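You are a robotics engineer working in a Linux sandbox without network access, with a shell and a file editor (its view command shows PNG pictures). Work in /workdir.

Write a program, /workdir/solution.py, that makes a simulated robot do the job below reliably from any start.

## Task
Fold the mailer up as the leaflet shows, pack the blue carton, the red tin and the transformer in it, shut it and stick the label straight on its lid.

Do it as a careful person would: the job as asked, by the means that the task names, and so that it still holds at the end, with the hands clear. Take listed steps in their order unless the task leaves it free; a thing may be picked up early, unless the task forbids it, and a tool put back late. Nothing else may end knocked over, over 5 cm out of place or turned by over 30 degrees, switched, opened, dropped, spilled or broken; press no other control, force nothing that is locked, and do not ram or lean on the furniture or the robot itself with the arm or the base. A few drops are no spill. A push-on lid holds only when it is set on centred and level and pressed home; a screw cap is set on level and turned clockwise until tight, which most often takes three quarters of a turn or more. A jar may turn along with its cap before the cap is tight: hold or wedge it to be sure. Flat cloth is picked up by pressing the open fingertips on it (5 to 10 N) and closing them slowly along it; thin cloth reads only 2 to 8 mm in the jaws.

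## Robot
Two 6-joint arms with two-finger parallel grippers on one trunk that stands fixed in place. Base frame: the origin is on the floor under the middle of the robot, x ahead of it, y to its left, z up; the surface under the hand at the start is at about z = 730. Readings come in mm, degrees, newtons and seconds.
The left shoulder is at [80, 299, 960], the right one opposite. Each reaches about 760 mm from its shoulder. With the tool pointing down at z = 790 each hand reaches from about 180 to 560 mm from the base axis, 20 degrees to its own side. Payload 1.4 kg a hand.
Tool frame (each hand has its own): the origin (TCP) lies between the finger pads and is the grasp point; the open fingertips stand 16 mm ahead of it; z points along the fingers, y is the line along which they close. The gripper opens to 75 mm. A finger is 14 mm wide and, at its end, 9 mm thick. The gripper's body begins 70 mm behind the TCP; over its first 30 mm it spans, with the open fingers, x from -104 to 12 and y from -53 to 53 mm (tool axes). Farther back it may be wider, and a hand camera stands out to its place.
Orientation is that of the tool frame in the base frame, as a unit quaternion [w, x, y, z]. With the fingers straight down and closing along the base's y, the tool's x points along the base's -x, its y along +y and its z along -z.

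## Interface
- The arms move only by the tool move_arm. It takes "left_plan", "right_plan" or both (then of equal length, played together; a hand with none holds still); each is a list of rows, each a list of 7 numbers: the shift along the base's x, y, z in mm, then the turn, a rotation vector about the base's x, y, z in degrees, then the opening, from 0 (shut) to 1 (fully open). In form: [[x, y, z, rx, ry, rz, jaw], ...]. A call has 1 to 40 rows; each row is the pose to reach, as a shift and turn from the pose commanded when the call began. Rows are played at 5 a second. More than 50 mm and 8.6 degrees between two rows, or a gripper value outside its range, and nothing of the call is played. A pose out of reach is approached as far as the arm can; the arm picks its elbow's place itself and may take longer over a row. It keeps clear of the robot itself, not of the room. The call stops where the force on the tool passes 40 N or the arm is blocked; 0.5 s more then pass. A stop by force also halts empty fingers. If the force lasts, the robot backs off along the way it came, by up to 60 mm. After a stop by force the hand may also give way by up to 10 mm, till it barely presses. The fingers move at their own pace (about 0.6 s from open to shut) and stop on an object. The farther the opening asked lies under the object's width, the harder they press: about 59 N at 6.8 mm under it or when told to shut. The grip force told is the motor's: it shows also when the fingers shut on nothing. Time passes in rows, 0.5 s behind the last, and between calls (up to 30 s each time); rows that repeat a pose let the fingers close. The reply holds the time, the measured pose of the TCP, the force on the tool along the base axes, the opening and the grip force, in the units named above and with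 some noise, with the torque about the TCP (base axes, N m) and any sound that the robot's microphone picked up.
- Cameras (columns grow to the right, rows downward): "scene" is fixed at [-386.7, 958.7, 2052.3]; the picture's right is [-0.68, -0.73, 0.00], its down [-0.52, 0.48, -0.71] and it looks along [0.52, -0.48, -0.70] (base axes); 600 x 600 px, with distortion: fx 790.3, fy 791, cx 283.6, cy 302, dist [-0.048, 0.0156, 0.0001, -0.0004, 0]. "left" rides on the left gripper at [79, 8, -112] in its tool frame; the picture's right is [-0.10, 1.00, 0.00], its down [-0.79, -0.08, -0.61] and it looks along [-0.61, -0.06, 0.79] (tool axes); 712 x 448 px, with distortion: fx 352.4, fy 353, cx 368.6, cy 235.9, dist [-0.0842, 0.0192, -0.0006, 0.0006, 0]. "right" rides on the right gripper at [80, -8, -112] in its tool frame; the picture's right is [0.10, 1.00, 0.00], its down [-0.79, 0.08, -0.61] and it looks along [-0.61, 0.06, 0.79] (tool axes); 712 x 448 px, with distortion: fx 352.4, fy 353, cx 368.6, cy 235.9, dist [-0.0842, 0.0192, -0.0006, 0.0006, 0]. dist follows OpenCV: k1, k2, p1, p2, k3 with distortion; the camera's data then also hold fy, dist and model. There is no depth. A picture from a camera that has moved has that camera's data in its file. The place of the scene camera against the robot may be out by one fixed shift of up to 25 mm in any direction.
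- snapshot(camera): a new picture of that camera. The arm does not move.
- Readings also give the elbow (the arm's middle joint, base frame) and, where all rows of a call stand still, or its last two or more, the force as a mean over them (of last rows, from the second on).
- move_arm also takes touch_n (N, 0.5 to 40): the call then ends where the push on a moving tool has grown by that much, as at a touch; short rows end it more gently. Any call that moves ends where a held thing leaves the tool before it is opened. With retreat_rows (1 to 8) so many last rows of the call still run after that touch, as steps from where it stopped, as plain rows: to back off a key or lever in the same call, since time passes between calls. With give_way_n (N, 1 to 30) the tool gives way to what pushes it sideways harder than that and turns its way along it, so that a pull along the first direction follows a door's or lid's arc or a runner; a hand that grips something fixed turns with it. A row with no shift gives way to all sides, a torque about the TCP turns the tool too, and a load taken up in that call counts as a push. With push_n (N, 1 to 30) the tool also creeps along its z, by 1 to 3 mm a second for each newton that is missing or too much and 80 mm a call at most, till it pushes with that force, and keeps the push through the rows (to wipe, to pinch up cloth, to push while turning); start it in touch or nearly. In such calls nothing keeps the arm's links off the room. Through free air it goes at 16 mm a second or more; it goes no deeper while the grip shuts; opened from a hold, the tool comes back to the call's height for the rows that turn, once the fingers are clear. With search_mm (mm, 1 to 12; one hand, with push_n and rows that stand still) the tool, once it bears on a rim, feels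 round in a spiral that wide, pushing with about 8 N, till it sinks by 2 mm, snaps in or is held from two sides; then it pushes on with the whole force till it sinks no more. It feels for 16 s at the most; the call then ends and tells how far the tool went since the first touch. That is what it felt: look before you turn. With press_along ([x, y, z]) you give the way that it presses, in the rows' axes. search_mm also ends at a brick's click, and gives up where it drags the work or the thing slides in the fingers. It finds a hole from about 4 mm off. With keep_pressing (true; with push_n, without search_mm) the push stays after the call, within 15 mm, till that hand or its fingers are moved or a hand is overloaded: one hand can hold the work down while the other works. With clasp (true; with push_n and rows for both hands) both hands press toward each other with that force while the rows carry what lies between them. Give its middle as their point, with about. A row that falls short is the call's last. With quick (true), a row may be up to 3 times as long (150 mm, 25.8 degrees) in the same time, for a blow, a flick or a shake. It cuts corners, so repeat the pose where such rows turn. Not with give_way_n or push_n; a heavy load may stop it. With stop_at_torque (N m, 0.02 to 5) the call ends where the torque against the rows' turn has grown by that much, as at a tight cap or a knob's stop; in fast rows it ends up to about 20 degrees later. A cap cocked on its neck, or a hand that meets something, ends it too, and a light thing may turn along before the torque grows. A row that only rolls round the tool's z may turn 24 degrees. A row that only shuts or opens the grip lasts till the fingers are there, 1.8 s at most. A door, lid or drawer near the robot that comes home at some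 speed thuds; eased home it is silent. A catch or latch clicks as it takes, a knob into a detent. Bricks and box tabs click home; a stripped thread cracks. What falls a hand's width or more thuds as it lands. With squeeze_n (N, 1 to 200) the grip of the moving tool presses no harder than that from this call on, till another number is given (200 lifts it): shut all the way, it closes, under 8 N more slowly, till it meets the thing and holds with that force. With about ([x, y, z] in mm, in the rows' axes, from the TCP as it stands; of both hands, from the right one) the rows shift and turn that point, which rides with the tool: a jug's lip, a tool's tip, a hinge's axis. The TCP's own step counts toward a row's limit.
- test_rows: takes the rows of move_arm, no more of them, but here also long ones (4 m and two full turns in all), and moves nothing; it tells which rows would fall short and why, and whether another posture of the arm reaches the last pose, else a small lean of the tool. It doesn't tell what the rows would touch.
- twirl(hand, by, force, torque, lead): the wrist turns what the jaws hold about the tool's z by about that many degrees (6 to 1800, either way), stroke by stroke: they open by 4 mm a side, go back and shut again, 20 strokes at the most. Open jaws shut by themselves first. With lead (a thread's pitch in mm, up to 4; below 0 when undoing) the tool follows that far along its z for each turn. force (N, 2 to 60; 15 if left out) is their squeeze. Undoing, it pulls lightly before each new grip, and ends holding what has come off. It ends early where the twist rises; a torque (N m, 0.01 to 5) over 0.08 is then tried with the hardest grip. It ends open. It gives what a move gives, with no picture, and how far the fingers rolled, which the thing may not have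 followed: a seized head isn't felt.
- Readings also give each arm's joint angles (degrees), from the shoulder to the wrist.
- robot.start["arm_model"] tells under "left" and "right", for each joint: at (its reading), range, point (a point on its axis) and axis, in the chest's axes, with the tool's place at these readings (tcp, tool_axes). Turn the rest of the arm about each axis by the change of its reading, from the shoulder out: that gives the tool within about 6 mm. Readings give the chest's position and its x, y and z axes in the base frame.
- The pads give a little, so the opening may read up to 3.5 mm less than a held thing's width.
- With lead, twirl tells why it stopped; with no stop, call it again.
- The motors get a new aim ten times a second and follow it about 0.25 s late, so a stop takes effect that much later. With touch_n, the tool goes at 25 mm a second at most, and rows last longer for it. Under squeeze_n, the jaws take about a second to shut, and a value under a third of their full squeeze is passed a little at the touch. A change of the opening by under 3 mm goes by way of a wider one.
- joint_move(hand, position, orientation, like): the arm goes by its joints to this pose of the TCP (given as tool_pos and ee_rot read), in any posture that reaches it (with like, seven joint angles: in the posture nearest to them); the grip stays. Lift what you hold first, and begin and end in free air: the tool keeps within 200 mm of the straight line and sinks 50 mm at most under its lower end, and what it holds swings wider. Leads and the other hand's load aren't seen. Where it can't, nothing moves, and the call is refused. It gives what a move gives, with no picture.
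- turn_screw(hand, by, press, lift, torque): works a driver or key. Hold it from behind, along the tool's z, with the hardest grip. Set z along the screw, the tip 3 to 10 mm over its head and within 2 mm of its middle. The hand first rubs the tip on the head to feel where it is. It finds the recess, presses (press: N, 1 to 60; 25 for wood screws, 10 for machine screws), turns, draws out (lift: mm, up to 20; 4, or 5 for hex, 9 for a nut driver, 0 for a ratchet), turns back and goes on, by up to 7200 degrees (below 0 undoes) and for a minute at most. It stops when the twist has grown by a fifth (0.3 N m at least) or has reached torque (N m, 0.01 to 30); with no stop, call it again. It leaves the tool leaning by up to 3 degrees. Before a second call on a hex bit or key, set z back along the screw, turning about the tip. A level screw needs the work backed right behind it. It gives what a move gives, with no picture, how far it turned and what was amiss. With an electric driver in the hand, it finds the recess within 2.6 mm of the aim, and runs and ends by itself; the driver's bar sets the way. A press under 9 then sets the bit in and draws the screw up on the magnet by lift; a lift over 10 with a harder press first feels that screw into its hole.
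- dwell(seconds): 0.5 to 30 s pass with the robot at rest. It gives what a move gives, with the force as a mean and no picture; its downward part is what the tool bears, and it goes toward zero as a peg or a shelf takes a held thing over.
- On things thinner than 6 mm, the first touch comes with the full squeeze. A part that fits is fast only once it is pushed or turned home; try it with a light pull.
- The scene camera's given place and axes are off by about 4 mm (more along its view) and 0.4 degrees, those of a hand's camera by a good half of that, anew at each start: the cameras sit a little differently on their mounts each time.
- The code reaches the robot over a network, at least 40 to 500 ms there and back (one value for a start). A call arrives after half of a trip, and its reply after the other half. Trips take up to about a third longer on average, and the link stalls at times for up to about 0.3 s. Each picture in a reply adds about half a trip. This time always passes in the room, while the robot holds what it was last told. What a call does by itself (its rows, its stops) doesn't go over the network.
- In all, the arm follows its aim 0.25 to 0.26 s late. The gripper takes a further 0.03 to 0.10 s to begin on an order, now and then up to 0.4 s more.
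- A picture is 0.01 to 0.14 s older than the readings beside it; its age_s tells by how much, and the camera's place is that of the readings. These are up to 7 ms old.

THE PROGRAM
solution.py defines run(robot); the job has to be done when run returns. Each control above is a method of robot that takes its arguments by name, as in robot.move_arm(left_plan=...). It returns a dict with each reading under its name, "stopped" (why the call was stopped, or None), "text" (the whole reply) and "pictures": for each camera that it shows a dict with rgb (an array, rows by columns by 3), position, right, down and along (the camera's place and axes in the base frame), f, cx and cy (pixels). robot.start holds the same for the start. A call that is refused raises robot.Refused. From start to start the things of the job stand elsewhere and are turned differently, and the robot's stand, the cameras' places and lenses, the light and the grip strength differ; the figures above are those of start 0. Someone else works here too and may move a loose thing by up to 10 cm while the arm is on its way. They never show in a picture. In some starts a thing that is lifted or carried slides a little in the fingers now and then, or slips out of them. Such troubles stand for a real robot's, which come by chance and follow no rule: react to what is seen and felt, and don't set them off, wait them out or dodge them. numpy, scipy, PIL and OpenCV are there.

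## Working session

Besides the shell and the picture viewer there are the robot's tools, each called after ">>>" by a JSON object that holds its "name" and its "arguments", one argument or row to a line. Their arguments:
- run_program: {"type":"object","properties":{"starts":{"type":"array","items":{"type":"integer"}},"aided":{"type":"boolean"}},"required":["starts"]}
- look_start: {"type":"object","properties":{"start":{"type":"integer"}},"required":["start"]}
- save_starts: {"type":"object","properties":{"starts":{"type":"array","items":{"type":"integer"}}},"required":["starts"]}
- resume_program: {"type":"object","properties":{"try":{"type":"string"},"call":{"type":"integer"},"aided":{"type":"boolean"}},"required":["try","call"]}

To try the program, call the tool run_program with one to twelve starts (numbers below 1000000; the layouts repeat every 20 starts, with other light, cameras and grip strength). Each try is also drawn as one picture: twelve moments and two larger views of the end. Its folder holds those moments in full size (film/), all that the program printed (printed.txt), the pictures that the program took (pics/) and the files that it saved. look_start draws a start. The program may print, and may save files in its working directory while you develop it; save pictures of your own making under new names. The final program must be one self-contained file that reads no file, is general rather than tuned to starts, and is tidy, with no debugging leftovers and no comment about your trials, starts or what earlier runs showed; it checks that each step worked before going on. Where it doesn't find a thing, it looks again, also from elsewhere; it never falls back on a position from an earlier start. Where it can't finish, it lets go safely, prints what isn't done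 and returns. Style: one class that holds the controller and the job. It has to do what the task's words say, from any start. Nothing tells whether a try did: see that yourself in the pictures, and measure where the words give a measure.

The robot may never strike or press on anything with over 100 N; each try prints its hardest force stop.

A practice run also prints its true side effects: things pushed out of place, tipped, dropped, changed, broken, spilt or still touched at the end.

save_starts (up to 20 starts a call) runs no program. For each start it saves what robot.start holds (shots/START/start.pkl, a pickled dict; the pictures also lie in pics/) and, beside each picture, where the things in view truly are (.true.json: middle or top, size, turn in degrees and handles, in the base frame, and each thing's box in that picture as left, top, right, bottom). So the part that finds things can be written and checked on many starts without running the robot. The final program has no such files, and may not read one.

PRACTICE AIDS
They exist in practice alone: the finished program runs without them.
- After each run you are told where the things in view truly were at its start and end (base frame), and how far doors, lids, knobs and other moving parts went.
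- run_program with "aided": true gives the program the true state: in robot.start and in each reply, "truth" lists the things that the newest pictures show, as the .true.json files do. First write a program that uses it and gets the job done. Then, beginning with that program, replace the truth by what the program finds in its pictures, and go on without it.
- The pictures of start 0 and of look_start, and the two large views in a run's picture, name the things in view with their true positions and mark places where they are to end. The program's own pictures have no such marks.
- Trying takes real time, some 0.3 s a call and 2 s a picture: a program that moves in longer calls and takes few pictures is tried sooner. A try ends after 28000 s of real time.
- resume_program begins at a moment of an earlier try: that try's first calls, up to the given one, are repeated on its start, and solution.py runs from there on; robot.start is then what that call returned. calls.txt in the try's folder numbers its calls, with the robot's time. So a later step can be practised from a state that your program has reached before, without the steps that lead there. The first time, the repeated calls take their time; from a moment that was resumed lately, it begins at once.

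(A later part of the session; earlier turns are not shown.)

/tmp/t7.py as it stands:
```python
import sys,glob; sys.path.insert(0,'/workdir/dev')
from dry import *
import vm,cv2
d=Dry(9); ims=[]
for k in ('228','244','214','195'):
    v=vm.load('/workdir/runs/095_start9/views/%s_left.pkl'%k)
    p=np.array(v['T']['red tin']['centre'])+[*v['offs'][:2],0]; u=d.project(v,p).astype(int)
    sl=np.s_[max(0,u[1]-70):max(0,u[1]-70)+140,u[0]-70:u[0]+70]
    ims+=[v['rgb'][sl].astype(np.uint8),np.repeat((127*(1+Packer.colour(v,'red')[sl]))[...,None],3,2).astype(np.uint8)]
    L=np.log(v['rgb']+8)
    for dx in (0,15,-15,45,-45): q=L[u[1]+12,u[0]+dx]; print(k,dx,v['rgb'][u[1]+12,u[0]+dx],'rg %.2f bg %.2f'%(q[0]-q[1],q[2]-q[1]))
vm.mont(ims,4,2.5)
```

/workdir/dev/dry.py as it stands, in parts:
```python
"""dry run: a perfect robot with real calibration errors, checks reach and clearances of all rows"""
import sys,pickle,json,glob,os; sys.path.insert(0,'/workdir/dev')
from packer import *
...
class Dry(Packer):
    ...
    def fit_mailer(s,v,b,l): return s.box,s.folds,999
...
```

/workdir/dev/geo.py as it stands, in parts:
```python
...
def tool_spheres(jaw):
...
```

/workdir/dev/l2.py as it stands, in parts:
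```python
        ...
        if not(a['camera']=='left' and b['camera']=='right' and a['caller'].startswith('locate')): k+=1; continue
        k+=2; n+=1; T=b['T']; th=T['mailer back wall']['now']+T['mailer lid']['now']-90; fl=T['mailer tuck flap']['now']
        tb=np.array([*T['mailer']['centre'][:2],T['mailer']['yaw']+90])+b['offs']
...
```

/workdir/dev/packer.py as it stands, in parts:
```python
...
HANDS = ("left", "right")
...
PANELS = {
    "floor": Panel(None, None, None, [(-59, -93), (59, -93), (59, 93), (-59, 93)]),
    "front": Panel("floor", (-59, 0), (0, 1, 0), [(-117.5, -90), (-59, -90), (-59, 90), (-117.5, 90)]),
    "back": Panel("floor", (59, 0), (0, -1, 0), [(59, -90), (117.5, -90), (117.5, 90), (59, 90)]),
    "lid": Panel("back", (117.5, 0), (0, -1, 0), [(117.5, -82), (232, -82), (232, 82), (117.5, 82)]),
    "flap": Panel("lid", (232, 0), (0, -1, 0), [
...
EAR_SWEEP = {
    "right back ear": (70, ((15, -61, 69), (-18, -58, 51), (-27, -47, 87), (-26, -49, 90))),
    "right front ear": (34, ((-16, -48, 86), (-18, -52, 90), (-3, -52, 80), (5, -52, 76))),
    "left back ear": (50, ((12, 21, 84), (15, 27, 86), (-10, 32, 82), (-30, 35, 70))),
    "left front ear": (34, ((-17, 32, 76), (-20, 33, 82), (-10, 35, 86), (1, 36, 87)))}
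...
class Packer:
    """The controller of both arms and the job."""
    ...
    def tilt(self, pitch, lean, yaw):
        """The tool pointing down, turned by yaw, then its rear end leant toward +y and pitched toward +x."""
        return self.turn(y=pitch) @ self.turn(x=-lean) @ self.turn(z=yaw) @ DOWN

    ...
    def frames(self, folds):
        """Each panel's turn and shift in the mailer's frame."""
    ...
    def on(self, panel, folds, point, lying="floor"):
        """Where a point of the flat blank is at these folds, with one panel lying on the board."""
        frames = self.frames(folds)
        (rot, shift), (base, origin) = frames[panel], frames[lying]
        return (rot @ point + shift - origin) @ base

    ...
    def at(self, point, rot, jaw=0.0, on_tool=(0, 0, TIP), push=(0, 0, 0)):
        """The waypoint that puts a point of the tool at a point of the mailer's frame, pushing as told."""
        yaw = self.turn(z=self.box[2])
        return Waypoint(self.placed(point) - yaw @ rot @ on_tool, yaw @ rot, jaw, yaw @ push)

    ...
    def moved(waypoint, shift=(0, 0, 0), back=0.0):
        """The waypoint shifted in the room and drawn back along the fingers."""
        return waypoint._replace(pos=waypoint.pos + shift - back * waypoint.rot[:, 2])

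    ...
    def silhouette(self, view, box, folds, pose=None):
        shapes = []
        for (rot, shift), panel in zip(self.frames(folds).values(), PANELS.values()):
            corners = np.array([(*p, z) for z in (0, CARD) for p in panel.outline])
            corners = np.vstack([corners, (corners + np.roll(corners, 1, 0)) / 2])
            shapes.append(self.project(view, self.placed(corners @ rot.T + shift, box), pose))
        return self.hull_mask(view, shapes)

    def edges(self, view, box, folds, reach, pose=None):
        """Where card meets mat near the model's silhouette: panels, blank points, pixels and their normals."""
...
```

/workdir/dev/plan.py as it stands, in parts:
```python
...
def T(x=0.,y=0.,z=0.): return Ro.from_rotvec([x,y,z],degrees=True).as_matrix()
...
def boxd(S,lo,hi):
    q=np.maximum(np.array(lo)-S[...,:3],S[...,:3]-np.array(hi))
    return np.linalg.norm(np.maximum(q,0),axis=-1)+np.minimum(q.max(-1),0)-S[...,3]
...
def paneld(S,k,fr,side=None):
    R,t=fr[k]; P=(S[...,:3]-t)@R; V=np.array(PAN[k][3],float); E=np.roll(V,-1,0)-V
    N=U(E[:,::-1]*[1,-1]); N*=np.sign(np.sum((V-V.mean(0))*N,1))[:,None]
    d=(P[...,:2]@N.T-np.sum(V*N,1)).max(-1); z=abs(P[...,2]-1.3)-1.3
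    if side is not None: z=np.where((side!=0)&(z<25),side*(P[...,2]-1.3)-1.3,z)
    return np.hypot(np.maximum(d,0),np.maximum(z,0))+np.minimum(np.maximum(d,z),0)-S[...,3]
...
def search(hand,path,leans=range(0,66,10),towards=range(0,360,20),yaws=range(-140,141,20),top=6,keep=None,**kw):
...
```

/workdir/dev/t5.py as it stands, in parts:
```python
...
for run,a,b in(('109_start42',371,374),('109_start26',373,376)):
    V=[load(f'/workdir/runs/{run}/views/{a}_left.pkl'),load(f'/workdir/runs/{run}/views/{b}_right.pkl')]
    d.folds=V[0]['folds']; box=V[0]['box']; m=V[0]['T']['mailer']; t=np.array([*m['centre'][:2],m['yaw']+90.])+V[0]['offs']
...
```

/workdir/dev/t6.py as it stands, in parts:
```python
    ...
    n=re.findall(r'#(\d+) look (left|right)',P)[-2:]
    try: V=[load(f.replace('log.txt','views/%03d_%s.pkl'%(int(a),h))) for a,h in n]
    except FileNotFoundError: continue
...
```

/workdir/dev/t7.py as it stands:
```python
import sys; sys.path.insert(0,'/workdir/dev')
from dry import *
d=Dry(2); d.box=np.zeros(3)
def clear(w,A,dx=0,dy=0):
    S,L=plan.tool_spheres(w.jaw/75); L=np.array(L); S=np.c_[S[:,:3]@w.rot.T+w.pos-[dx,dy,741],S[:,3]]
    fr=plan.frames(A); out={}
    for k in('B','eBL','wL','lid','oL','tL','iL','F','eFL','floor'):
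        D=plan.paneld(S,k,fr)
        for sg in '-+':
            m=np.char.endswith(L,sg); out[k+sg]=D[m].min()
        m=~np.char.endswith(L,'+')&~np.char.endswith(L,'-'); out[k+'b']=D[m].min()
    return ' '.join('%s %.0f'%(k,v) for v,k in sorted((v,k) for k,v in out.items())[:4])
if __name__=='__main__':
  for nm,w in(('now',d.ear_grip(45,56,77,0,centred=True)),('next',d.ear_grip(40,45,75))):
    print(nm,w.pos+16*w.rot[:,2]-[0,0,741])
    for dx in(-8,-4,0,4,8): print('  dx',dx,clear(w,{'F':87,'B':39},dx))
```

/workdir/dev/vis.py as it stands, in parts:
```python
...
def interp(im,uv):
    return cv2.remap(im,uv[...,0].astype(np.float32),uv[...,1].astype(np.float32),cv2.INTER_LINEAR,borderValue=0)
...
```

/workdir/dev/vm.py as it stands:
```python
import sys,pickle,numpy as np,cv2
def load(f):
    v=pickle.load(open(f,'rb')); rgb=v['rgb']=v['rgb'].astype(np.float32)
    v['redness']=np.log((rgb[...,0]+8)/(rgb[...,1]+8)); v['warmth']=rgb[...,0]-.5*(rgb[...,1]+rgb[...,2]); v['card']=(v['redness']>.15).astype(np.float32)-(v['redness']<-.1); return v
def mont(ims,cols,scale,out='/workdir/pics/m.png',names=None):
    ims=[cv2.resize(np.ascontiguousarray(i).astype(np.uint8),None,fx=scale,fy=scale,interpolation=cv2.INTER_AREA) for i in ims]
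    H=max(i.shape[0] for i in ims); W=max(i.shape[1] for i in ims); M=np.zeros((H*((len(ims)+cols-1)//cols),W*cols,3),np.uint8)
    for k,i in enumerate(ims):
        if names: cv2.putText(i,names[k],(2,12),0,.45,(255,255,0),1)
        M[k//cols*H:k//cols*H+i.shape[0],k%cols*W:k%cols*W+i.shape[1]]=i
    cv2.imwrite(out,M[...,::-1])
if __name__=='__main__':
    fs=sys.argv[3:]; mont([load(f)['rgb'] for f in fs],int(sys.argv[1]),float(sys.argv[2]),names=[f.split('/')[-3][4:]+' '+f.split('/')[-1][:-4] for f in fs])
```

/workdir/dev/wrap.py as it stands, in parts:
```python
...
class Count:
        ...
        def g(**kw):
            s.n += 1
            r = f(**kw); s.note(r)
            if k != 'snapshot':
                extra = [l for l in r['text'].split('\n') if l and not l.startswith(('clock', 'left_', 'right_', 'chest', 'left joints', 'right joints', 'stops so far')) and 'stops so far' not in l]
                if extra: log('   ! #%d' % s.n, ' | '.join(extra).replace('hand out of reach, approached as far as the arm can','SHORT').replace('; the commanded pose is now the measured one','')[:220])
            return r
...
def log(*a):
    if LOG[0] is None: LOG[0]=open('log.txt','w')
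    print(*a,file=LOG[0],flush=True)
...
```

```bash
cd /workdir; cat > dev/flt.sh <<'E'
grep -v "look l\|look r" | sed -E 's/ (blue|red |tran)\([^)]*\)//g'
E
for f in runs/113_*/log.txt; do echo "$f $(grep -c '   ! ' $f) $(grep -E 'DONE|FAILED' $f | cut -c1-200)"; grep '   ! ' $f | grep -v "click\|left the tool" | cut -c1-200; done; sed -n '/== step 7/,$p' runs/113_start55/log.txt | sh dev/flt.sh | cut -c1-250
```

```text
runs/113_start54/log.txt 2 DONE clock 1014.2
runs/113_start55/log.txt 3 FAILED Failed('the tuck flap did not stay bent') crease_flap:1357 < work:1826 < main:1843 < run:1830
   ! #220 stopped in row 4 (left hand): the force on the tool passed its limit at 40 N (the readings are from after the stop)
runs/113_start63/log.txt 3 DONE clock 945.8
runs/113_start65/log.txt 2 DONE clock 995.9
runs/113_start67/log.txt 2 DONE clock 997.2
runs/113_start69/log.txt 2 DONE clock 1056.3
runs/113_start71/log.txt 2 DONE clock 1121.4
runs/113_start74/log.txt 2 DONE clock 946.4
runs/113_start76/log.txt 2 DONE clock 1154.1
runs/113_start77/log.txt 2 DONE clock 953.3
runs/113_start79/log.txt 2 DONE clock 1074.2
runs/113_start88/log.txt 2 DONE clock 982.0
== step 7 the lid's wings call 396 clock 753 real 1345
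#397 pinch_wings:8 l e(-2,-2,0) F(-0,-1,2) w45.0 r e(1,-1,-0) F(1,0,1) w45.2
#398 pinch_wings:9 M(364,66,742) y3 t0 lid=4.2 wR=-0 l e(-1,-2,1) F(2,1,1) w1.7 r e(1,-1,-0) F(-1,-0,3) w1.7
#399 pinch_wings:16 M(364,66,743) y2 t1 lid=3.2 wL=83.4 wR=83.2 l e(1,1,2) F(-2,1,-2) w1.8 r e(0,-1,1) F(-0,-1,0) w1.7
#400 pinch_wings:17 M(364,66,742) y2 t0 wL=43.5 wR=43.6 l e(-1,0,3) F(2,-1,0) w22.1 r e(-4,-1,-2) F(2,1,-0) w22.9
#401 locate:3 l e(-0,1,1) F(-2,-1,-1) w75.3 r e(1,0,1) F(-2,0,-1) w74.9
  located [359.7  66.3   2.5] err [1.8 0.1 0.1] n 367 lid -22
  located [359.7  66.3   2.5] err [1.8 0.1 0.1] n 367 lid -22
  claw perturbed
#408 squeeze_wings:10 lid=0.7 l e(-1,-1,2) F(2,0,-0) w41.8 r e(3,1,-0) F(-1,-1,0) w42.2
#409 squeeze_wings:11 M(365,66,742) y3 t0 lid=-3.7 wL=124 wR=122 l e(2,2,0) F(-1,3,0) w41.8 r e(2,-3,-2) F(-3,-3,-0) w42.2
#410 squeeze_wings:12 M(373,67,742) y1 t0 B=84.8 lid=0.3 flap=3 wL=160 wR=163 l e(2,3,-1) F(1,1,1) w16.7 r e(4,-1,-2) F(-3,-3,1) w14.5
#411 squeeze_wings:14
#412 squeeze_wings:15 wL=91.2 wR=93.1 l e(2,1,-0) F(-4,-2,0) w70.0 r e(0,1,3) F(3,-0,-2) w69.9
#413 locate:3 l e(1,1,1) F(3,-0,1) w74.6 r e(-2,-3,-1) F(1,0,-0) w75.1
  located [367.5  67.3   1.3] err [ 0.6  0.2 -0.1] n 368 lid -18 flap 0
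  located [367.5  67.3   1.3] err [ 0.6  0.2 -0.1] n 367 lid -18 flap 0
#420 squeeze_wings:10 l e(1,0,3) F(1,-2,0) w41.6 r e(3,-0,-2) F(-3,-1,1) w41.9
#421 squeeze_wings:11 M(374,67,742) y1 t0 lid=-3.9 flap=1.2 wL=129 wR=130 l e(1,6,-1) F(-2,1,-2) w41.6 r e(3,-5,-4) F(-4,-2,1) w42.2
#422 squeeze_wings:12 M(378,67,742) y0 t0 lid=-1.5 flap=3.7 wL=164 wR=169 l e(4,2,-1) F(-3,1,1) w16.5 r e(5,-4,-2) F(-4,-3,-0) w14.2
#423 squeeze_wings:14
#424 squeeze_wings:15 wL=96.2 wR=90.3 l e(2,-0,2) F(-1,-0,-1) w69.8 r e(-1,1,1) F(-0,-0,-1) w70.1
#425 locate:3 l e(-3,2,2) F(2,1,0) w75.0 r e(-3,-1,-0) F(3,1,0) w75.2
  located [372.7  67.7   0.4] err [ 0.8  0.5 -0.1] n 366 lid -21 flap 0
  located [372.7  67.7   0.4] err [ 0.8  0.5 -0.1] n 365 lid -21 flap 0
  support 0.68 against {'left wing': 45}
  support 0.72 against {'right wing': 45}
== step 8 the tuck flap call 432 clock 811 real 1476
#433 bend_flap:14 flap=1.1 r e(-1,-1,1) F(-1,-1,1) w50.4
#434 bend_flap:15 r e(-1,-0,4) F(2,1,1) w0.2
#435 bend_flap:17 r e(-1,-0,-1) F(-5,-0,-1) w49.7
#436 locate:3 l e(-1,1,1) F(-2,-0,-2) w75.0 r e(0,1,0) F(2,0,0) w74.9
  located [373.   67.7   0.5] err [1.  0.6 0. ] n 359 lid -27
  located [373.   67.7   0.5] err [1.  0.6 0. ] n 359 lid -27
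#443 bend_flap:14 r e(2,1,-2) F(5,2,0) w49.6
#444 bend_flap:15 r e(2,2,0) F(4,1,0) w0.0
#445 bend_flap:17 r e(3,1,1) F(0,1,-2) w50.1
#446 locate:3 l e(-1,1,0) F(-0,-0,1) w75.0 r e(2,1,-1) F(2,-0,1) w74.8
  located [372.9  68.6   0.3] err [ 0.9  1.4 -0.2] n 359 lid -27
  located [372.9  68.6   0.3] err [ 0.9  1.4 -0.2] n 358 lid -27
#453 bend_flap:14 r e(2,-2,-2) F(-0,0,2) w49.9
#454 bend_flap:15 r e(1,-2,-1) F(1,1,-0) w0.0
#455 bend_flap:17 r e(1,-0,5) F(0,-0,-2) w49.7
#456 locate:3 l e(0,2,1) F(0,0,1) w75.0 r e(2,-2,-1) F(2,1,1) w74.7
  located [373.3  68.2   0.5] err [ 1.3  1.  -0. ] n 369 lid -27
  located [373.2  68.2   0.4] err [ 1.3  1.  -0. ] n 367 lid -27
FAILED Failed('the tuck flap did not stay bent') crease_flap:1357 < work:1826 < main:1843 < run:1830
real 1554 s
```

```bash
cd /workdir; cat > dev/w2.py <<'E'
import re,glob,sys
for f in sorted(glob.glob('/workdir/runs/%s_*/log.txt'%sys.argv[1])):
    L=open(f).read()
    if '== step 7' not in L: continue
    pre,L=L.split('== step 7'); L=L.split('== step 8')[0]; st={'wL':0,'wR':0}; out=[]; M=None; cur=list(map(float,re.findall(r'M\((\d+),(\d+),\d+\) y(\S+)',pre)[-1]))
    for l in L.split('\n'):
        for k in st:
            v=re.search(r' %s=(\S+)'%k,l)
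            if v: st[k]=float(v[1])
        v=re.search(r'M\((\d+),(\d+),\d+\) y(\S+)',l)
        if v: cur=list(map(float,v.groups()))
        if 'perturbed' in l: out.append('PERT')
        if 'squeeze_wings' in l and ' e(' in l:
            if 'squeeze_wings:10' in l: M=cur; out.append('|')
            out.append('%.0f/%.0f(%.0f,%.0f,%.0f)'%(st['wL'],st['wR'],*[a-b for a,b in zip(cur,M)]))
    print(f.split('/')[3].replace('_start','_'),*out)
E
python3 dev/w2.py 113
```

```text
113_54 | 50/44(0,0,0) 125/111(-2,0,1) 160/162(-1,1,0) 91/91(-1,1,0)
113_55 PERT | 44/44(0,0,0) 124/122(1,0,1) 160/163(9,1,-1) 91/93(9,1,-1) | 91/93(0,0,0) 129/130(1,0,0) 164/169(5,0,-1) 96/90(5,0,-1)
113_63 | 46/47(0,0,0) 122/117(-1,0,1) 161/161(0,2,-1) 89/91(0,3,-1)
113_65 | 46/49(0,0,0) 122/114(-1,0,1) 156/159(-1,1,0) 89/91(0,1,0)
113_67 PERT | 52/55(0,0,0) 100/100(1,2,1) 127/131(0,2,1) 72/74(-1,-6,0) | 72/74(0,0,0) 115/116(0,0,0) 155/161(-1,-1,0) 88/91(-1,-1,0)
113_69 PERT | 53/55(0,0,0) 121/94(2,10,2) 161/118(0,18,2) 92/67(1,17,0) | 92/67(0,0,0) 120/116(0,0,0) 157/160(0,0,1) 92/91(0,0,1)
113_71 | 47/47(0,0,0) 124/116(-2,1,1) 158/161(0,2,0) 90/91(0,2,0)
113_74 | 45/47(0,0,0) 120/116(-1,1,0) 159/160(-1,2,0) 89/91(-1,2,0)
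113_76 | 48/54(0,0,0) 115/118(0,0,0) 155/161(-2,1,0) 89/93(-2,1,-1)
113_77 | 50/47(0,0,0) 125/112(-1,1,1) 159/159(0,4,2) 90/90(0,4,2)
113_79 | 52/46(0,0,0) 121/111(0,1,1) 160/161(1,0,1) 89/92(1,0,1)
113_88 PERT | 51/55(0,0,0) 88/126(5,-10,-4) 97/166(5,-18,-4) 55/94(6,-13,-1) | 55/94(0,0,0) 115/121(0,0,0) 155/162(-1,-1,1) 88/95(-1,-1,1)
```

```bash
cd /workdir; grep located runs/113_start55/log.txt | awk 'NR%2==0' | cut -c1-200; grep -B8 -A8 "#220 stopped" runs/113_start55/log.txt | sh dev/flt.sh | cut -c1-250; sed -n '/== step 7/,/== step 8/p' runs/113_start55/log.txt | grep -o "#[0-9]* look [a-z]*"; for f in runs/11[03]_*/log.txt; do echo $f $(sed -n '/== step 5/,/== step 9/p' $f | grep located | awk 'NR%2==0' | grep -o "lid -\?[0-9]*" | cut -c5-); done
```

```text
  located [340.1  75.7  -1.7] err [ 0.1  0.6 -0.2] n 400 
  located [321.9  75.8   2.6] err [-0.1  0.7  0.1] n 356 front 84 back 71 lid 2
  located [352.7  71.2   0.6] err [-0.3 -1.  -0.9] n 340 front 84 back 68 lid 0
  located [351.9  75.7   0.1] err [ 0.9 -0.4 -0.4] n 362 front 84 back 88 lid -0
  located [354.3  66.2   3.1] err [ 0.3  0.  -0.4] n 393 front 85 back 86 lid -1
  located [354.1  66.3   2.9] err [ 0.1  0.2 -0.6] n 400 lid -0
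  located [354.1  66.7   2.9] err [ 0.1  0.5 -0.6] n 399 lid -0
  located [354.4  66.8   2.6] err [ 0.4  0.6 -0.9] n 385 lid 0
  located [354.   66.3   2.8] err [-0.   0.1 -0.7] n 402 lid 0
  located [359.7  66.3   2.5] err [1.8 0.1 0.1] n 367 lid -22
  located [367.5  67.3   1.3] err [ 0.6  0.2 -0.1] n 367 lid -18 flap 0
  located [372.7  67.7   0.4] err [ 0.8  0.5 -0.1] n 365 lid -21 flap 0
  located [373.   67.7   0.5] err [1.  0.6 0. ] n 359 lid -27
  located [372.9  68.6   0.3] err [ 0.9  1.4 -0.2] n 358 lid -27
  located [373.2  68.2   0.4] err [ 1.3  1.  -0. ] n 367 lid -27
#212 seat_side:10 r e(4,1,-3) F(-0,1,1) w0.2
#213 seat_side:10 r e(4,2,-1) F(-2,-1,0) w0.2
#214 seat_side:10 r e(1,-0,-2) F(-2,-1,-0) w0.2
#215 seat_side:11 tR=88.8 iR=91.7 r e(6,3,0) F(-0,-0,27) w0.2
#216 seat_side:12 r e(1,1,1) F(0,0,-2) w0.2
== step 5 the left wall call 217 clock 398 real 599
#218 hold_down:8 r e(1,4,1) F(0,-0,23) w0.2
#219 fold_ear:17 l e(-5,-9,-11) F(-1,19,27) w48.9
   ! #220 stopped in row 4 (left hand): the force on the tool passed its limit at 40 N (the readings are from after the stop)
#221 fold_ear:20 M(356,77,742) y0 t0 B=86.6 eBL=163 l e(0,-1,4) F(-3,3,2) w0.0
#222 fold_ear:24 l e(3,-0,3) F(1,0,-2) w0.0
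#223 secure_ear:5 l e(3,-0,3) F(1,-0,-1) w75.1
  support 0.09 against {'left back ear': 5}
#227 fold_ear:17 tR=87.8 l e(3,-1,3) F(-1,-1,2) w34.3
#228 fold_ear:20 eFL=165 eBL=93.5 l e(8,-1,2) F(1,0,2) w0.1
#229 fold_ear:24 eFL=94.5 l e(2,1,3) F(0,0,-3) w0.1
#404 look left
#407 look right
#416 look left
#419 look right
#428 look left
#431 look right
runs/110_start52/log.txt 0 0 1 0 1 2
runs/110_start53/log.txt -1 -1 -1 -1 1 1
runs/110_start54/log.txt 0 0 0 0 -0 1
runs/110_start55/log.txt -1 -1 -1 -1 -1 1 1
runs/110_start56/log.txt 0 1 0 0 2 2
runs/110_start57/log.txt 0 -0 -0 -1 1 1
runs/110_start58/log.txt -0 -0 -0 -0 0 -1 1 1
runs/110_start59/log.txt -0 -0 -0 -0 -1 -1
runs/110_start60/log.txt 0 0 1 -0 1 -0
runs/110_start61/log.txt 1 2 2 1 2 2
runs/110_start62/log.txt 1 0 1 1 -0 1
runs/110_start68/log.txt -0 -0 -0 -0 -1 -2
runs/113_start54/log.txt 1 1 1 1 -0 -1 -1
runs/113_start55/log.txt -1 -0 -0 0 0 -22 -18 -21 -27 -27 -27
runs/113_start63/log.txt -1 -1 -1 -1 -1 -1 -0
runs/113_start65/log.txt 0 0 0 0 1 1 0
runs/113_start67/log.txt 1 1 1 1 0 3 0 0 1
runs/113_start69/log.txt -0 -0 -0 -0 -2 1 0 1
runs/113_start71/log.txt -0 -0 -0 -0 -1 -1 -2 0
runs/113_start74/log.txt 1 2 1 1 2 1 3
runs/113_start76/log.txt 0 0 0 0 3 0 2
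runs/113_start77/log.txt -1 -1 -1 -1 1 0 1
runs/113_start79/log.txt 1 2 2 2 4 4 3
runs/113_start88/log.txt 0 0 0 0 -0 2 1 2
```

```bash
cd /workdir; cat > dev/t9.py <<'E'
import sys; sys.path.insert(0,'/workdir/dev')
from dry import *
from vm import load,mont
d=Dry(2); ims=[]
for run,a,b in(('113_start55',404,407),('113_start55',428,431)):
    V=[load(f'/workdir/runs/{run}/views/{a}_left.pkl'),load(f'/workdir/runs/{run}/views/{b}_right.pkl')]
    d.folds={**V[0]['folds'],'lid':0}; box=V[0]['box']; m=V[0]['T']['mailer']; t=np.array([*m['centre'][:2],m['yaw']+90.])+V[0]['offs']
    print(run,'true',t,'prior',box,d.folds)
    for v in V:
        im=np.clip(v['rgb']*1.4,0,255).astype(np.uint8).copy()
        cs,_=cv2.findContours(d.silhouette(v,t,d.folds),0,1); cv2.drawContours(im,cs,-1,(255,255,0),1)
        p,pt,f,ac=d.edges(v,t,d.folds,30)
        for i,q in zip(p,f): cv2.circle(im,tuple(int(x) for x in q),2,(255,0,0) if list(PANELS)[i] in('lid','flap','left wing','right wing') else (0,0,255),-1)
        ims.append(im[60:,170:560])
    for k in range(2):
        box,f,n=Packer.fit_mailer(d,V,box,('lid',)); print('  ',box,round(f['lid']),n)
mont(ims,2,1.3)
E
python3 dev/t9.py
```

```text
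113_start55 true [358.   66.2   2.5] prior [354.   66.3   2.8] {'floor': 0.0, 'front': np.float64(85.11307405448132), 'back': np.float64(85.76717394663527), 'lid': 0, 'flap': 0.0, 'left front ear': 91, 'left back ear': 91, 'left wing': 44, 'left outer': 89.5, 'left top': 87, 'left inner': 93, 'right front ear': 91, 'right back ear': 91, 'right wing': 44, 'right outer': 89.5, 'right top': 87, 'right inner': 93}
   [359.8  66.3   2.5] -2 367
   [359.7  66.3   2.5] -23 368
113_start55 true [372.   67.2   0.5] prior [367.5  67.3   1.3] {'floor': 0.0, 'front': np.float64(85.11307405448132), 'back': np.float64(85.76717394663527), 'lid': 0, 'flap': np.float64(0.0), 'left front ear': 91, 'left back ear': 91, 'left wing': 88, 'left outer': 89.5, 'left top': 87, 'left inner': 93, 'right front ear': 91, 'right back ear': 91, 'right wing': 88, 'right outer': 89.5, 'right top': 87, 'right inner': 93}
   [372.8  67.7   0.4] -5 372
   [372.8  67.7   0.4] -5 373
```

View /workdir/pics/m.png

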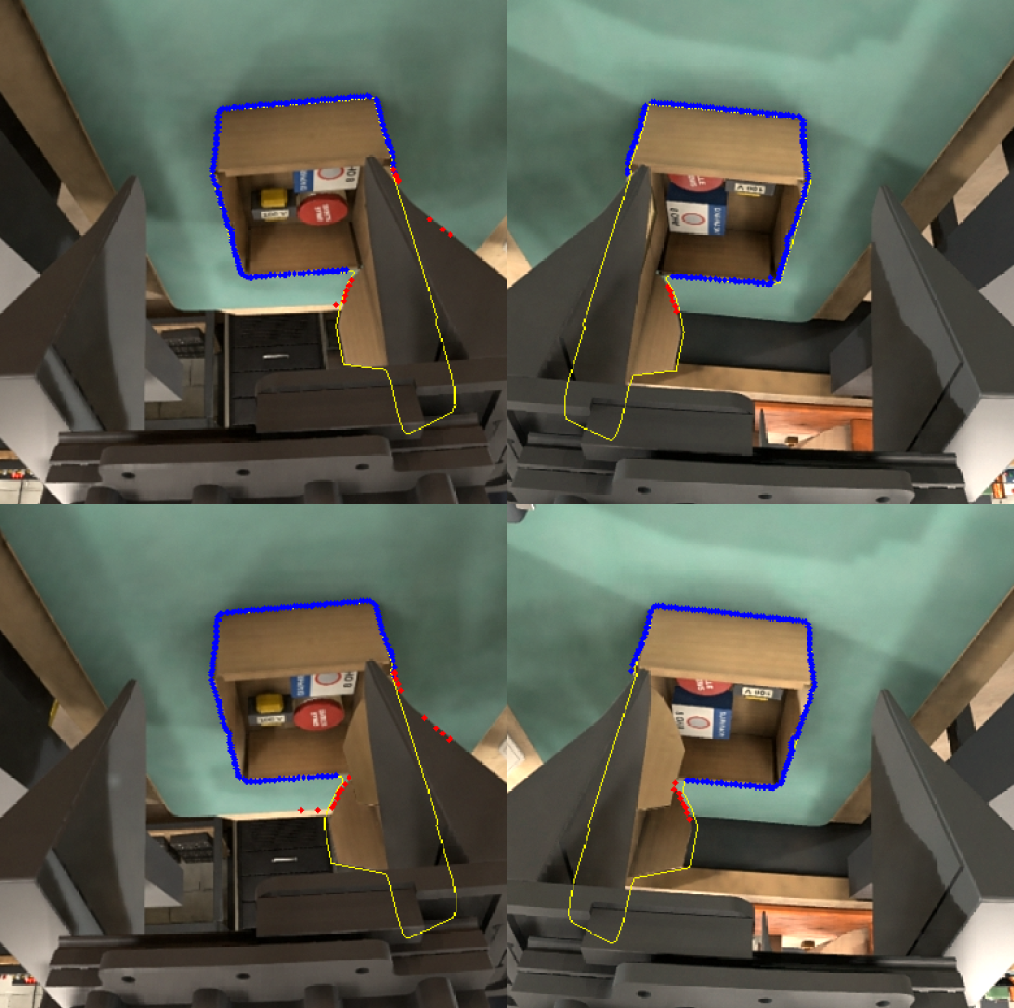

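```bash
cd /workdir; for f in runs/1{07,09,10,13}_start*/log.txt; do python3 - $f <<'E'
import re,sys
L=open(sys.argv[1]).read()
if '== step 5' in L:
    a,b=L.split('== step 5'); g=lambda k:(re.findall(r' %s=(\S+)'%k,a) or ['0'])[-1]; M=re.findall(r'M\(\S+ y\S+',a)[-1]; loc=re.findall(r'located .* err (\[.*?\]) n \d+ (.*)',a)[-1]
    r=[l for l in b.split('\n') if 'fold_ear:17' in l]; sp=re.findall(r'support (\S+) against \{.left \w+ ear',b); sr=re.findall(r'support (\S+) against \{.right \w+ ear',a)
    print(sys.argv[1].split('/')[1].replace('_start','_'),'B',g('B'),'e',g('eBL'),M,re.sub(r'\s+',' ',loc[0]),loc[1][9:16],'|',re.sub(r' (blue|red |tran)\([^)]*\)','',r[0].split('fold_ear:17')[1])[:70],*sr,*sp)
E
done
```

```text
107_20 B 88.5 e 1.2 M(376,183,742) y-1 [-0.3 -3.4 -0.6] back 88 |  M(376,183,742) y-2 t0 B=87 eBL=161 l e(-2,-4,1) F(-2,2,1) w0.0 0.82 0.55 0.73 0.72
107_21 B 88.2 e 1.2 M(356,132,742) y-2 [-0.4 0.1 -0.4] back 88 |  eBL=160 l e(-3,-2,-1) F(-2,1,1) w0.2 0.81 0.69 0.84 0.74
107_23 B 88 e 0 M(417,60,742) y1 [ 1.6 -2.1 0.2] back 87 |  M(418,60,742) y1 t0 B=86.9 eBL=164 l e(-2,-2,-1) F(-2,3,2) w0.1 0.85 0.73 0.75 0.70
107_24 B 88.6 e 1.3 M(371,174,742) y0 [ 0.2 -2.7 0.1] back 89 |  eBL=160 l e(-3,-3,-0) F(-1,2,2) w0.0 0.76 0.62 0.79 0.79
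107_26 B 88.2 e 0.7 M(337,66,742) y0 [ 0.5 -1.4 0.2] back 88 |  B=87.1 eBL=161 l e(-2,-2,-1) F(-2,2,2) w0.0 0.80 0.69 0.83 0.73
107_27 B 88.2 e 1.5 M(355,76,742) y-1 [ 0.8 -1.3 -0.2] back 88 |  B=86.7 eBL=161 l e(-2,-2,-1) F(-3,2,2) w0.1 0.90 0.65 0.79 0.73
107_29 B 88.2 e 0.9 M(343,70,742) y0 [ 0.6 -1.5 0.1] back 88 |  B=85.7 eBL=163 l e(-3,-2,-2) F(-2,2,2) w0.0 0.76 0.74 0.55 0.65
107_33 B 87.9 e 1.2 M(371,124,742) y-1 [ 0.6 -2.3 0.5] back 89 |  B=87 eBL=161 l e(-3,-3,-0) F(-2,2,1) w0.0 0.78 0.75 0.79 0.72
107_36 B 88.4 e 1.2 M(351,57,742) y0 [ 0.6 -1.5 0.7] back 88 |  B=87.4 eBL=161 l e(-2,-2,-1) F(-2,2,1) w0.1 -0.15 0.31 0.68 0.66 0.74
107_37 B 88.3 e 1.3 M(351,173,742) y0 [-0.1 -1.4 0.5] back 88 |  B=87.3 eBL=161 l e(-4,-2,-0) F(-3,2,2) w0.0 0.86 0.70 0.78 0.75
107_39 B 88 e 1.3 M(369,182,742) y0 [ 0. -3.5 -0.1] back 88 |  M(369,182,742) y-1 t0 B=86.8 eBL=161 l e(-2,-4,0) F(-2,2,1) w0.1 0.68 0.68 0.75 0.55
109_26 B 88.3 e 1 M(335,68,742) y0 [ 0.4 -2.1 -0.3] back 88 |  tR=91.3 l e(0,0,-3) F(2,1,0) w49.7 0.66 0.65 0.81 0.70
109_28 B 88.1 e 1.2 M(356,70,742) y-1 [ 0.5 -1.3 0.2] back 88 |  l e(0,1,-3) F(-4,1,3) w49.9 0.67 0.66 0.70 0.72
109_36 B 88.1 e 1.1 M(350,53,742) y0 [ 1.3 -1.9 0.6] back 88 |  l e(-0,-1,-1) F(1,-0,1) w50.1 0.81 0.73 0.77 0.76
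109_40 B 88.7 e 1.1 M(375,184,742) y-1 [-0.8 -3.5 0.3] back 89 |  l e(1,2,-2) F(3,2,1) w50.0 0.78 0.68 0.70 0.72
109_42 B 88.1 e 0.1 M(342,72,742) y0 [ 0. -1.7 0.4] back 87 |  l e(1,2,-2) F(2,3,1) w49.8 0.82 0.77 0.69 0.69
109_51 B 88.3 e 0.1 M(346,56,742) y0 [ 1.6 -0.6 -0.2] back 88 |  l e(-3,-3,-2) F(2,3,7) w49.5 0.70 0.61 0.82 0.76
110_52 B 88.4 e 2.1 M(360,173,742) y-1 [-0.2 -3.4 0.1] back 88 |  l e(0,1,-2) F(3,4,2) w49.8 0.79 0.60 0.67 0.76
110_53 B 88.4 e 2.1 M(369,122,742) y0 [ 1.6 -1.8 0.6] back 88 |  l e(1,1,-2) F(3,3,0) w49.6 0.64 0.72 0.76 0.70
110_54 B 88.3 e 1.3 M(379,117,742) y-1 [ 0.8 -1.1 -0.2] back 89 |  l e(-0,2,-2) F(3,3,1) w50.0 0.85 0.75 0.66 0.73
110_55 B 88.2 e 2 M(355,81,742) y-1 [0.8 0.1 0.1] back 88 |  l e(-6,1,-12) F(1,10,18) w49.5 0.63 0.78 0.75 0.71
110_56 B 88.3 e 1.4 M(349,56,742) y-1 [-0.1 -1.4 0.7] back 88 |  l e(-1,-3,-2) F(-2,6,9) w49.5 0.81 0.66 0.73 0.79
110_57 B 88.4 e 1.4 M(355,174,742) y-1 [-0.2 -2.8 0.3] back 88 |  l e(0,-2,-3) F(3,4,0) w50.0 0.84 0.72 0.67 0.73
110_58 B 88.9 e 1.3 M(422,69,742) y1 [ 0.4 -1.3 -0.4] back 89 |  l e(1,2,-2) F(4,3,2) w50.0 0.69 0.64 0.64 0.78
110_59 B 88.4 e 2 M(369,180,742) y-1 [ 0.9 -0.6 0.8] back 88 |  l e(1,1,-2) F(2,2,2) w49.9 0.75 0.68 0.82 0.71
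110_60 B 89.2 e 1.2 M(378,184,742) y-1 [-0.6 -2.3 -0.3] back 89 |  l e(2,1,-2) F(4,4,1) w49.8 0.80 0.81 0.76 0.75
110_61 B 88.2 e 1.3 M(352,129,742) y-2 [ 0.3 -0.2 0.2] back 89 |  l e(1,3,-2) F(3,4,1) w50.0 0.79 0.62 0.74 0.74
110_62 B 88.1 e -0.3 M(341,68,742) y0 [-0.2 -0.9 0.8] back 88 |  l e(1,-1,1) F(2,0,0) w50.0 0.69 0.73 0.82 0.76
110_68 B 88.4 e 1.5 M(355,68,742) y-1 [ 0.8 -1.3 0.6] back 88 |  l e(0,3,-1) F(2,2,1) w49.9 0.79 0.70 0.81 0.76
113_54 B 88.4 e 1.2 M(380,119,742) y-2 [ 0.8 -1.6 0.6] back 89 |  l e(2,2,-2) F(2,3,1) w50.3 0.84 0.74 0.78 0.74
113_55 B 88.8 e 1.5 M(357,76,742) y0 [ 0.9 -0.4 -0.4] back 88 |  l e(-5,-9,-11) F(-1,19,27) w48.9 0.75 0.77 0.09 0.28
113_63 B 88.3 e 0.9 M(417,61,742) y0 [-0.2 -0.9 -0.3] back 87 |  l e(3,-1,-1) F(5,0,-1) w49.6 0.73 0.56 0.60 0.74
113_65 B 87.9 e 1.5 M(360,169,742) y-1 [ 0.2 -2.1 0.5] back 88 |  l e(1,1,-3) F(1,2,2) w49.6 0.79 0.60 0.67 0.79
113_67 B 88.5 e 1.7 M(360,78,742) y-1 [ 0.6 -1.8 0.5] back 88 |  l e(-0,-2,-3) F(3,1,0) w50.0 0.73 0.70 0.82 0.71
113_69 B 88.3 e 1.6 M(343,71,742) y-1 [ 1.1 -1.4 0.8] back 88 |  l e(0,2,-2) F(2,2,2) w50.2 0.70 0.69 0.73 0.72
113_71 B 88 e 1.6 M(346,56,742) y-1 [ 0.6 -0.8 -0.4] back 88 |  l e(-3,-3,-4) F(0,7,15) w49.3 0.62 0.62 0.52 0.79
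113_74 B 88.5 e 1.3 M(377,118,742) y-1 [ 0.4 -1. -0.3] back 88 |  l e(1,2,-1) F(4,2,1) w49.5 0.80 0.76 0.77 0.70
113_76 B 88.3 e 1.5 M(350,54,742) y0 [ 1.4 -1.8 0.2] back 88 |  l e(-1,-1,-2) F(2,1,1) w49.9 0.71 0.53 0.76 0.73
113_77 B 88.3 e 1.3 M(353,174,742) y-1 [-0.4 -2.2 -0.1] back 88 |  l e(0,1,-3) F(1,3,1) w49.7 0.92 0.48 0.72 0.77
113_79 B 83.9 e 2.3 M(372,181,742) y-1 [ 0.9 -1.9 0.3] back 89 |  eBL=1.3 l e(-4,-5,-2) F(3,4,6) w49.6 0.74 0.82 0.63 0.79
113_88 B 88 e 1.7 M(358,70,742) y-1 [ 0.3 -1.9 -0.3] back 88 |  l e(1,1,-2) F(4,3,1) w49.8 0.76 0.67 0.76 0.72
```

```bash
cd /workdir; cat > dev/t10.py <<'E'
import sys,re,glob; sys.path.insert(0,'/workdir/dev')
from dry import *
from vm import load
from multiprocessing import Pool
d=Dry(2)
def new(v):
    v=dict(v); r,g,b=np.log(v['rgb']+8).transpose(2,0,1); v['redness']=np.minimum(r-g,np.maximum(g-b,0)); v['card']=(v['redness']>.14).astype(np.float32)-(v['redness']<-.1); return v
def one(f):
    L=open(f).read(); out=[]
    for m in re.finditer(r'#(\d+) look left.*\n(?:  unsteady.*\n)?#(\d+) look right.*\n  located.* n \d+ ?(.*)\n',L):
        V=[load(f.replace('log.txt','views/%03d_%s.pkl'%(int(a),h))) for a,h in zip(m.groups(),HANDS)]
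        loose=tuple(k for k in re.findall(r'([a-z][a-z ]*?) -?\d+',m[3])); T=V[1]['T']; t=np.array([*T['mailer']['centre'][:2],T['mailer']['yaw']+90.])+V[0]['offs']
        if 'lid' not in loose or V[0]['folds']['lid']<-10: continue
        row=[]
        for W in(V,[new(v) for v in V]):
            d.folds=dict(V[0]['folds']); box=V[0]['box']
            for k in range(2): box,fo,n=Packer.fit_mailer(d,W,box,loose)
            row+=[*(box-t),n,fo['lid']+fo['back']-T['mailer lid']['now']-T['mailer back wall']['now']]
        out.append((f.split('/')[3],m[1],np.array(row)))
    return out
R=sum(Pool(2).map(one,sorted(glob.glob('/workdir/runs/11[03]_*/log.txt'))),[]); A=np.array([r[2] for r in R]); print(len(A))
print('mean',A.mean(0)); print('std ',A.std(0)); print('min ',A.min(0)); print('max ',A.max(0))
for r in R:
    if max(abs(r[2][[4,9]]))>4 or r[2][8]<r[2][3]-25: print(*r)
E
time python3 dev/t10.py
```

```text
235
mean [  0.2  -0.4   0.  370.7   1.1   0.2  -0.4   0.  370.7   1.1]
std  [ 0.6  0.9  0.4 30.7  6.2  0.6  0.9  0.4 30.7  6.2]
min  [ -1.3  -3.4  -1.2 300.   -6.1  -1.3  -3.4  -1.2 300.   -6.1]
max  [  2.2   2.4   1.2 418.   26.6   2.2   2.4   1.2 417.   26.6]
110_start52 201 [ -0.2  -3.4   0.1 367.   19.6  -0.2  -3.4   0.1 367.   19.6]
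110_start53 191 [  1.6  -1.8   0.6 354.   20.7   1.6  -1.8   0.6 354.   20.7]
110_start55 206 [  0.8   0.1   0.1 350.   21.1   0.8   0.1   0.1 352.   21.2]
110_start56 213 [ -0.1  -1.4   0.7 356.   18.1  -0.1  -1.4   0.7 356.   18.1]
110_start57 197 [ -0.2  -2.8   0.3 361.   23.2  -0.2  -2.8   0.3 361.   23.2]
110_start58 195 [  0.4  -1.3  -0.5 353.   24.3   0.4  -1.3  -0.5 353.   24.3]
110_start58 444 [ -0.8  -0.6  -0.4 367.   -4.1  -0.8  -0.6  -0.4 367.   -4.1]
110_start59 179 [  0.9  -0.6   0.8 355.   23.6   0.9  -0.6   0.8 355.   23.6]
110_start60 179 [ -0.6  -2.3  -0.3 356.   22.6  -0.6  -2.3  -0.3 356.   22.6]
110_start61 208 [  0.3  -0.2   0.2 334.   18.5   0.3  -0.2   0.2 334.   18.5]
110_start62 206 [ -0.2  -0.8   0.8 335.   21.3  -0.2  -0.8   0.8 335.   21.3]
110_start62 376 [ -0.9   0.    0.5 370.   -4.7  -0.9   0.    0.5 370.   -4.7]
110_start68 209 [  0.8  -1.3   0.6 340.   19.6   0.8  -1.3   0.6 340.   19.6]
110_start68 372 [ -0.4   0.4   0.2 371.   -5.6  -0.4   0.4   0.2 371.   -5.6]
113_start54 346 [  0.7  -2.   -0.1 314.   -5.9   0.7  -2.   -0.1 314.   -5.9]
113_start55 207 [  1.   -0.5  -0.4 363.   20.1   1.   -0.5  -0.4 363.   20.1]
113_start55 404 [  1.8   0.2  -0.  367.   -5.7   1.8   0.2  -0.  367.   -5.7]
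113_start63 366 [  0.9   2.    0.3 311.   -6.1   0.9   2.    0.3 311.   -6.1]
113_start63 378 [  0.1  -0.3  -0.1 371.   -5.2   0.1  -0.3  -0.1 371.   -5.2]
113_start65 200 [  0.1  -2.1   0.5 356.   24.9   0.1  -2.1   0.5 356.   24.9]
113_start67 209 [  0.6  -1.8   0.5 351.   19.7   0.6  -1.7   0.5 351.   19.7]
113_start67 406 [ -0.2  -0.4   0.  366.   -4.8  -0.2  -0.4   0.  366.   -4.8]
113_start69 367 [  0.8   0.6   0.1 347.   -5.6   0.8   0.6   0.1 347.   -5.6]
113_start71 205 [  0.6  -0.9  -0.4 365.   21.1   0.6  -0.9  -0.4 365.   21.1]
113_start71 424 [  0.3  -0.3  -0.  369.   -4.2   0.3  -0.3  -0.  369.   -4.2]
113_start74 190 [  0.4  -1.   -0.3 361.   19.8   0.4  -1.   -0.3 361.   19.8]
113_start76 378 [  1.1  -0.4   0.7 374.   -4.2   1.1  -0.4   0.7 374.   -4.2]
113_start77 204 [ -0.3  -2.2  -0.1 352.   26.6  -0.3  -2.2  -0.1 352.   26.6]
113_start79 185 [  0.9  -1.9   0.3 340.   20.7   0.9  -1.9   0.3 340.   20.7]
113_start88 208 [  0.2  -1.9  -0.3 341.   18.3   0.2  -1.9  -0.3 341.   18.3]
113_start88 368 [  1.4   1.9  -0.1 308.   -4.5   1.4   1.9  -0.1 308.   -4.5]
real	5m2.217s
user	9m39.586s
sys	0m3.159s
```

```bash
cd /workdir/dev; cat > t11.py <<'E'
from t7 import *
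import itertools
from vm import load
S0={j:plan.tool_spheres(j/75) for j in range(0,76)}
def run(x0,posts,y=136,appr=((5,42,95),(10,30,35),(10,8,8),(0,0,0))):
    ear='left back ear'; d.folds.update(front=84,back=88); opening=50; res={}
    def sweep(angle):
        folds={**d.folds,ear:angle}; gap=np.interp(angle,[20,90,102,114],[opening,10,10,0])
        point=np.interp(angle,[0,70,100,150],[x0,max(79,x0),max(80,x0),78]),y,-4.5
        rot=d.tilt(*(np.interp(angle,(-8,40,90,150),c) for c in zip(*posts)))
        return d.at(d.on(ear,folds,point),rot,gap,(0,-(gap/2+3.75),14))
    W=[(d.moved(sweep(-8),o),0) for o in appr]+[(sweep(a),a) for a in(0,10,20,32,45,60,75,90)]
    for k,(w,a) in enumerate(W):
        S,L=S0[int(round(w.jaw))]; S=np.c_[S[:,:3]@w.rot.T+w.pos-[0,0,741],S[:,3]]; fr=plan.frames({'F':84,'B':88,'eBL':a})
        for p in('wL','lid','eFL','oL','B'): res[p]=min(res.get(p,(99,0)),(round(plan.paneld(S,p,fr).min()),k))
        for nm,lo in(('g160',[65,160,0]),('g170',[65,170,0])): res[nm]=min(res.get(nm,(99,0)),(round(plan.boxd(S,lo,[300,400,22]).min()),k))
    return res
P=EAR_SWEEP['left back ear'][1]
for x0 in(71,76,80,84): print(x0,run(x0,P))
for lean in(12,16): print('lean',lean,run(80,((12,lean,84),)+P[1:]))
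print(run(80,P,appr=((5,42,95),(10,26,40),(10,5,10),(0,0,0))))
v=load('/workdir/runs/113_start55/views/404_left.pkl'); r,g,b=np.log(v['rgb']+8).transpose(2,0,1)
for nm,sl in(('finger',np.s_[240:300,490:520]),('card',np.s_[145:175,360:440]),('inner',np.s_[245:262,370:430]),('mat',np.s_[60:100,300:400])): print(nm,np.percentile((r-g)[sl],[5,50,95]).round(2).tolist(),np.percentile((g-b)[sl],[5,50,95]).round(2).tolist())
E
python3 t11.py; cd ..; python3 - <<'E'
import json,glob
for n in range(20):
    T={}
    for f in glob.glob(f'/workdir/shots/{n}/pics/*.true.json'):
        for t in json.load(open(f))['things']: T[t['name']]=t
    m=T['mailer']['centre']; bx=max(352,m[0])+5
    print(n,[(k[:3],int(T[k]['centre'][0]-bx),int(T[k]['centre'][1]-m[1])) for k in('blue carton','red tin','transformer') if T[k]['centre'][1]-m[1]<240 and T[k]['centre'][0]-bx<190],end='; ')
E
```

```text
71 {'wL': (-2, 3), 'lid': (5, 3), 'eFL': (33, 11), 'oL': (8, 4), 'B': (40, 3), 'g160': (-2, 4), 'g170': (-1, 4)}
76 {'wL': (3, 3), 'lid': (5, 3), 'eFL': (33, 11), 'oL': (13, 4), 'B': (40, 3), 'g160': (1, 4), 'g170': (4, 4)}
80 {'wL': (6, 3), 'lid': (5, 3), 'eFL': (33, 11), 'oL': (13, 11), 'B': (40, 3), 'g160': (5, 3), 'g170': (8, 4)}
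84 {'wL': (8, 3), 'lid': (5, 3), 'eFL': (37, 11), 'oL': (17, 11), 'B': (40, 3), 'g160': (8, 4), 'g170': (12, 4)}
lean 12 {'wL': (-8, 3), 'lid': (-11, 3), 'eFL': (33, 11), 'oL': (13, 11), 'B': (40, 3), 'g160': (7, 4), 'g170': (11, 5)}
lean 16 {'wL': (-3, 3), 'lid': (-8, 3), 'eFL': (33, 11), 'oL': (13, 11), 'B': (40, 3), 'g160': (6, 4), 'g170': (9, 5)}
{'wL': (6, 3), 'lid': (5, 3), 'eFL': (33, 11), 'oL': (13, 11), 'B': (40, 3), 'g160': (5, 3), 'g170': (8, 4)}
finger [0.07, 0.12, 0.15] [0.1, 0.14, 0.17]
card [0.22, 0.24, 0.25] [0.36, 0.39, 0.42]
inner [0.29, 0.31, 0.33] [0.42, 0.45, 0.49]
mat [-0.23, -0.21, -0.19] [0.1, 0.12, 0.13]
0 []; 1 []; 2 []; 3 []; 4 []; 5 [('red', 173, 237)]; 6 []; 7 [('red', 117, 224)]; 8 [('tra', 126, 193)]; 9 [('blu', 188, 238)]; 10 []; 11 [('tra', 110, 196)]; 12 [('tra', 182, 217)]; 13 [('red', 135, 232)]; 14 []; 15 [('tra', 96, 188)]; 16 [('blu', 122, 201)]; 17 []; 18 [('red', 189, 193)]; 19 [('red', 114, 201)]; 
```

```bash
cd /workdir; cat > dev/t12.py <<'E'
import sys,re,glob; sys.path.insert(0,'/workdir/dev')
from dry import *
from vm import load
d=Dry(2)
def new(v):
    v=dict(v); r,g,b=np.log(v['rgb']+8).transpose(2,0,1); v['redness']=np.minimum(r-g,np.maximum(g-b-.1,0)); v['card']=(v['redness']>.14).astype(np.float32)-(v['redness']<-.1); return v
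for f in sorted(glob.glob('/workdir/runs/11[03]_*/log.txt')):
    L=open(f).read(); ms=list(re.finditer(r'#(\d+) look left.*\n(?:  unsteady.*\n)?#(\d+) look right.*\n  located.* n \d+ ?(.*)\n',L)); row=[]
    for m in (ms[1],ms[8],ms[-1]):
        V=[load(f.replace('log.txt','views/%03d_%s.pkl'%(int(a),h))) for a,h in zip(m.groups(),HANDS)]; T=V[1]['T']; t=np.array([*T['mailer']['centre'][:2],T['mailer']['yaw']+90.])+V[0]['offs']
        for v in V:
            a,b=(len(d.edges(w,t,v['folds'],30)[0]) for w in(v,new(v))); row.append('%d%+d'%(a,b-a))
    print(f.split('/')[3],*row)
E
time python3 dev/t12.py
```

```text
110_start52 202+0 199+0 194-2 195+0 236+0 231+0
110_start53 185+0 211-1 195-1 193+0 238-1 234+0
110_start54 188+0 211+0 197+0 192+0 197+0 192+0
110_start55 201-1 201+0 214-2 210+0 214-8 195+0
110_start56 198+0 197-1 192+0 188+0 238+0 236+0
110_start57 194+0 198+0 199+0 192+0 233+0 234+0
110_start58 187+0 205+0 192+0 192+0 244+0 232+0
110_start59 191-1 208+0 197-1 195+0 250+0 239+0
110_start60 192+0 209-3 195-1 187+0 235+0 235+0
110_start61 200-2 194-1 187+0 193+0 241+0 239+0
110_start62 193-1 198+0 197+0 189+0 243+0 230+0
110_start68 201+0 197-2 194+0 192+0 235+0 239+0
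113_start54 192-1 210-1 194+0 190+0 235+0 236+0
113_start55 202-4 201+0 213-3 212+0 206-13 195+0
113_start63 180+0 210+0 199-1 193+0 230+0 236+0
113_start65 196+0 199+0 196-1 193+0 237+0 229+0
113_start67 195-2 195+0 197+0 204+0 248+0 238+0
113_start69 196+0 199-1 200-1 202+0 238-1 232+0
113_start71 199+0 200+0 209-1 213+0 234+0 236+0
113_start74 196+0 214-1 192+0 193+0 243+0 237+0
113_start76 189-1 193+0 195+0 197+0 240-1 235+0
113_start77 191+0 194+0 196+0 196+0 243+0 233+0
113_start79 196+0 207-2 189+0 191-1 237+0 229+0
113_start88 188-1 193-1 193-1 198+0 246+0 241+0
real	0m9.077s
user	0m8.993s
sys	0m0.236s
```

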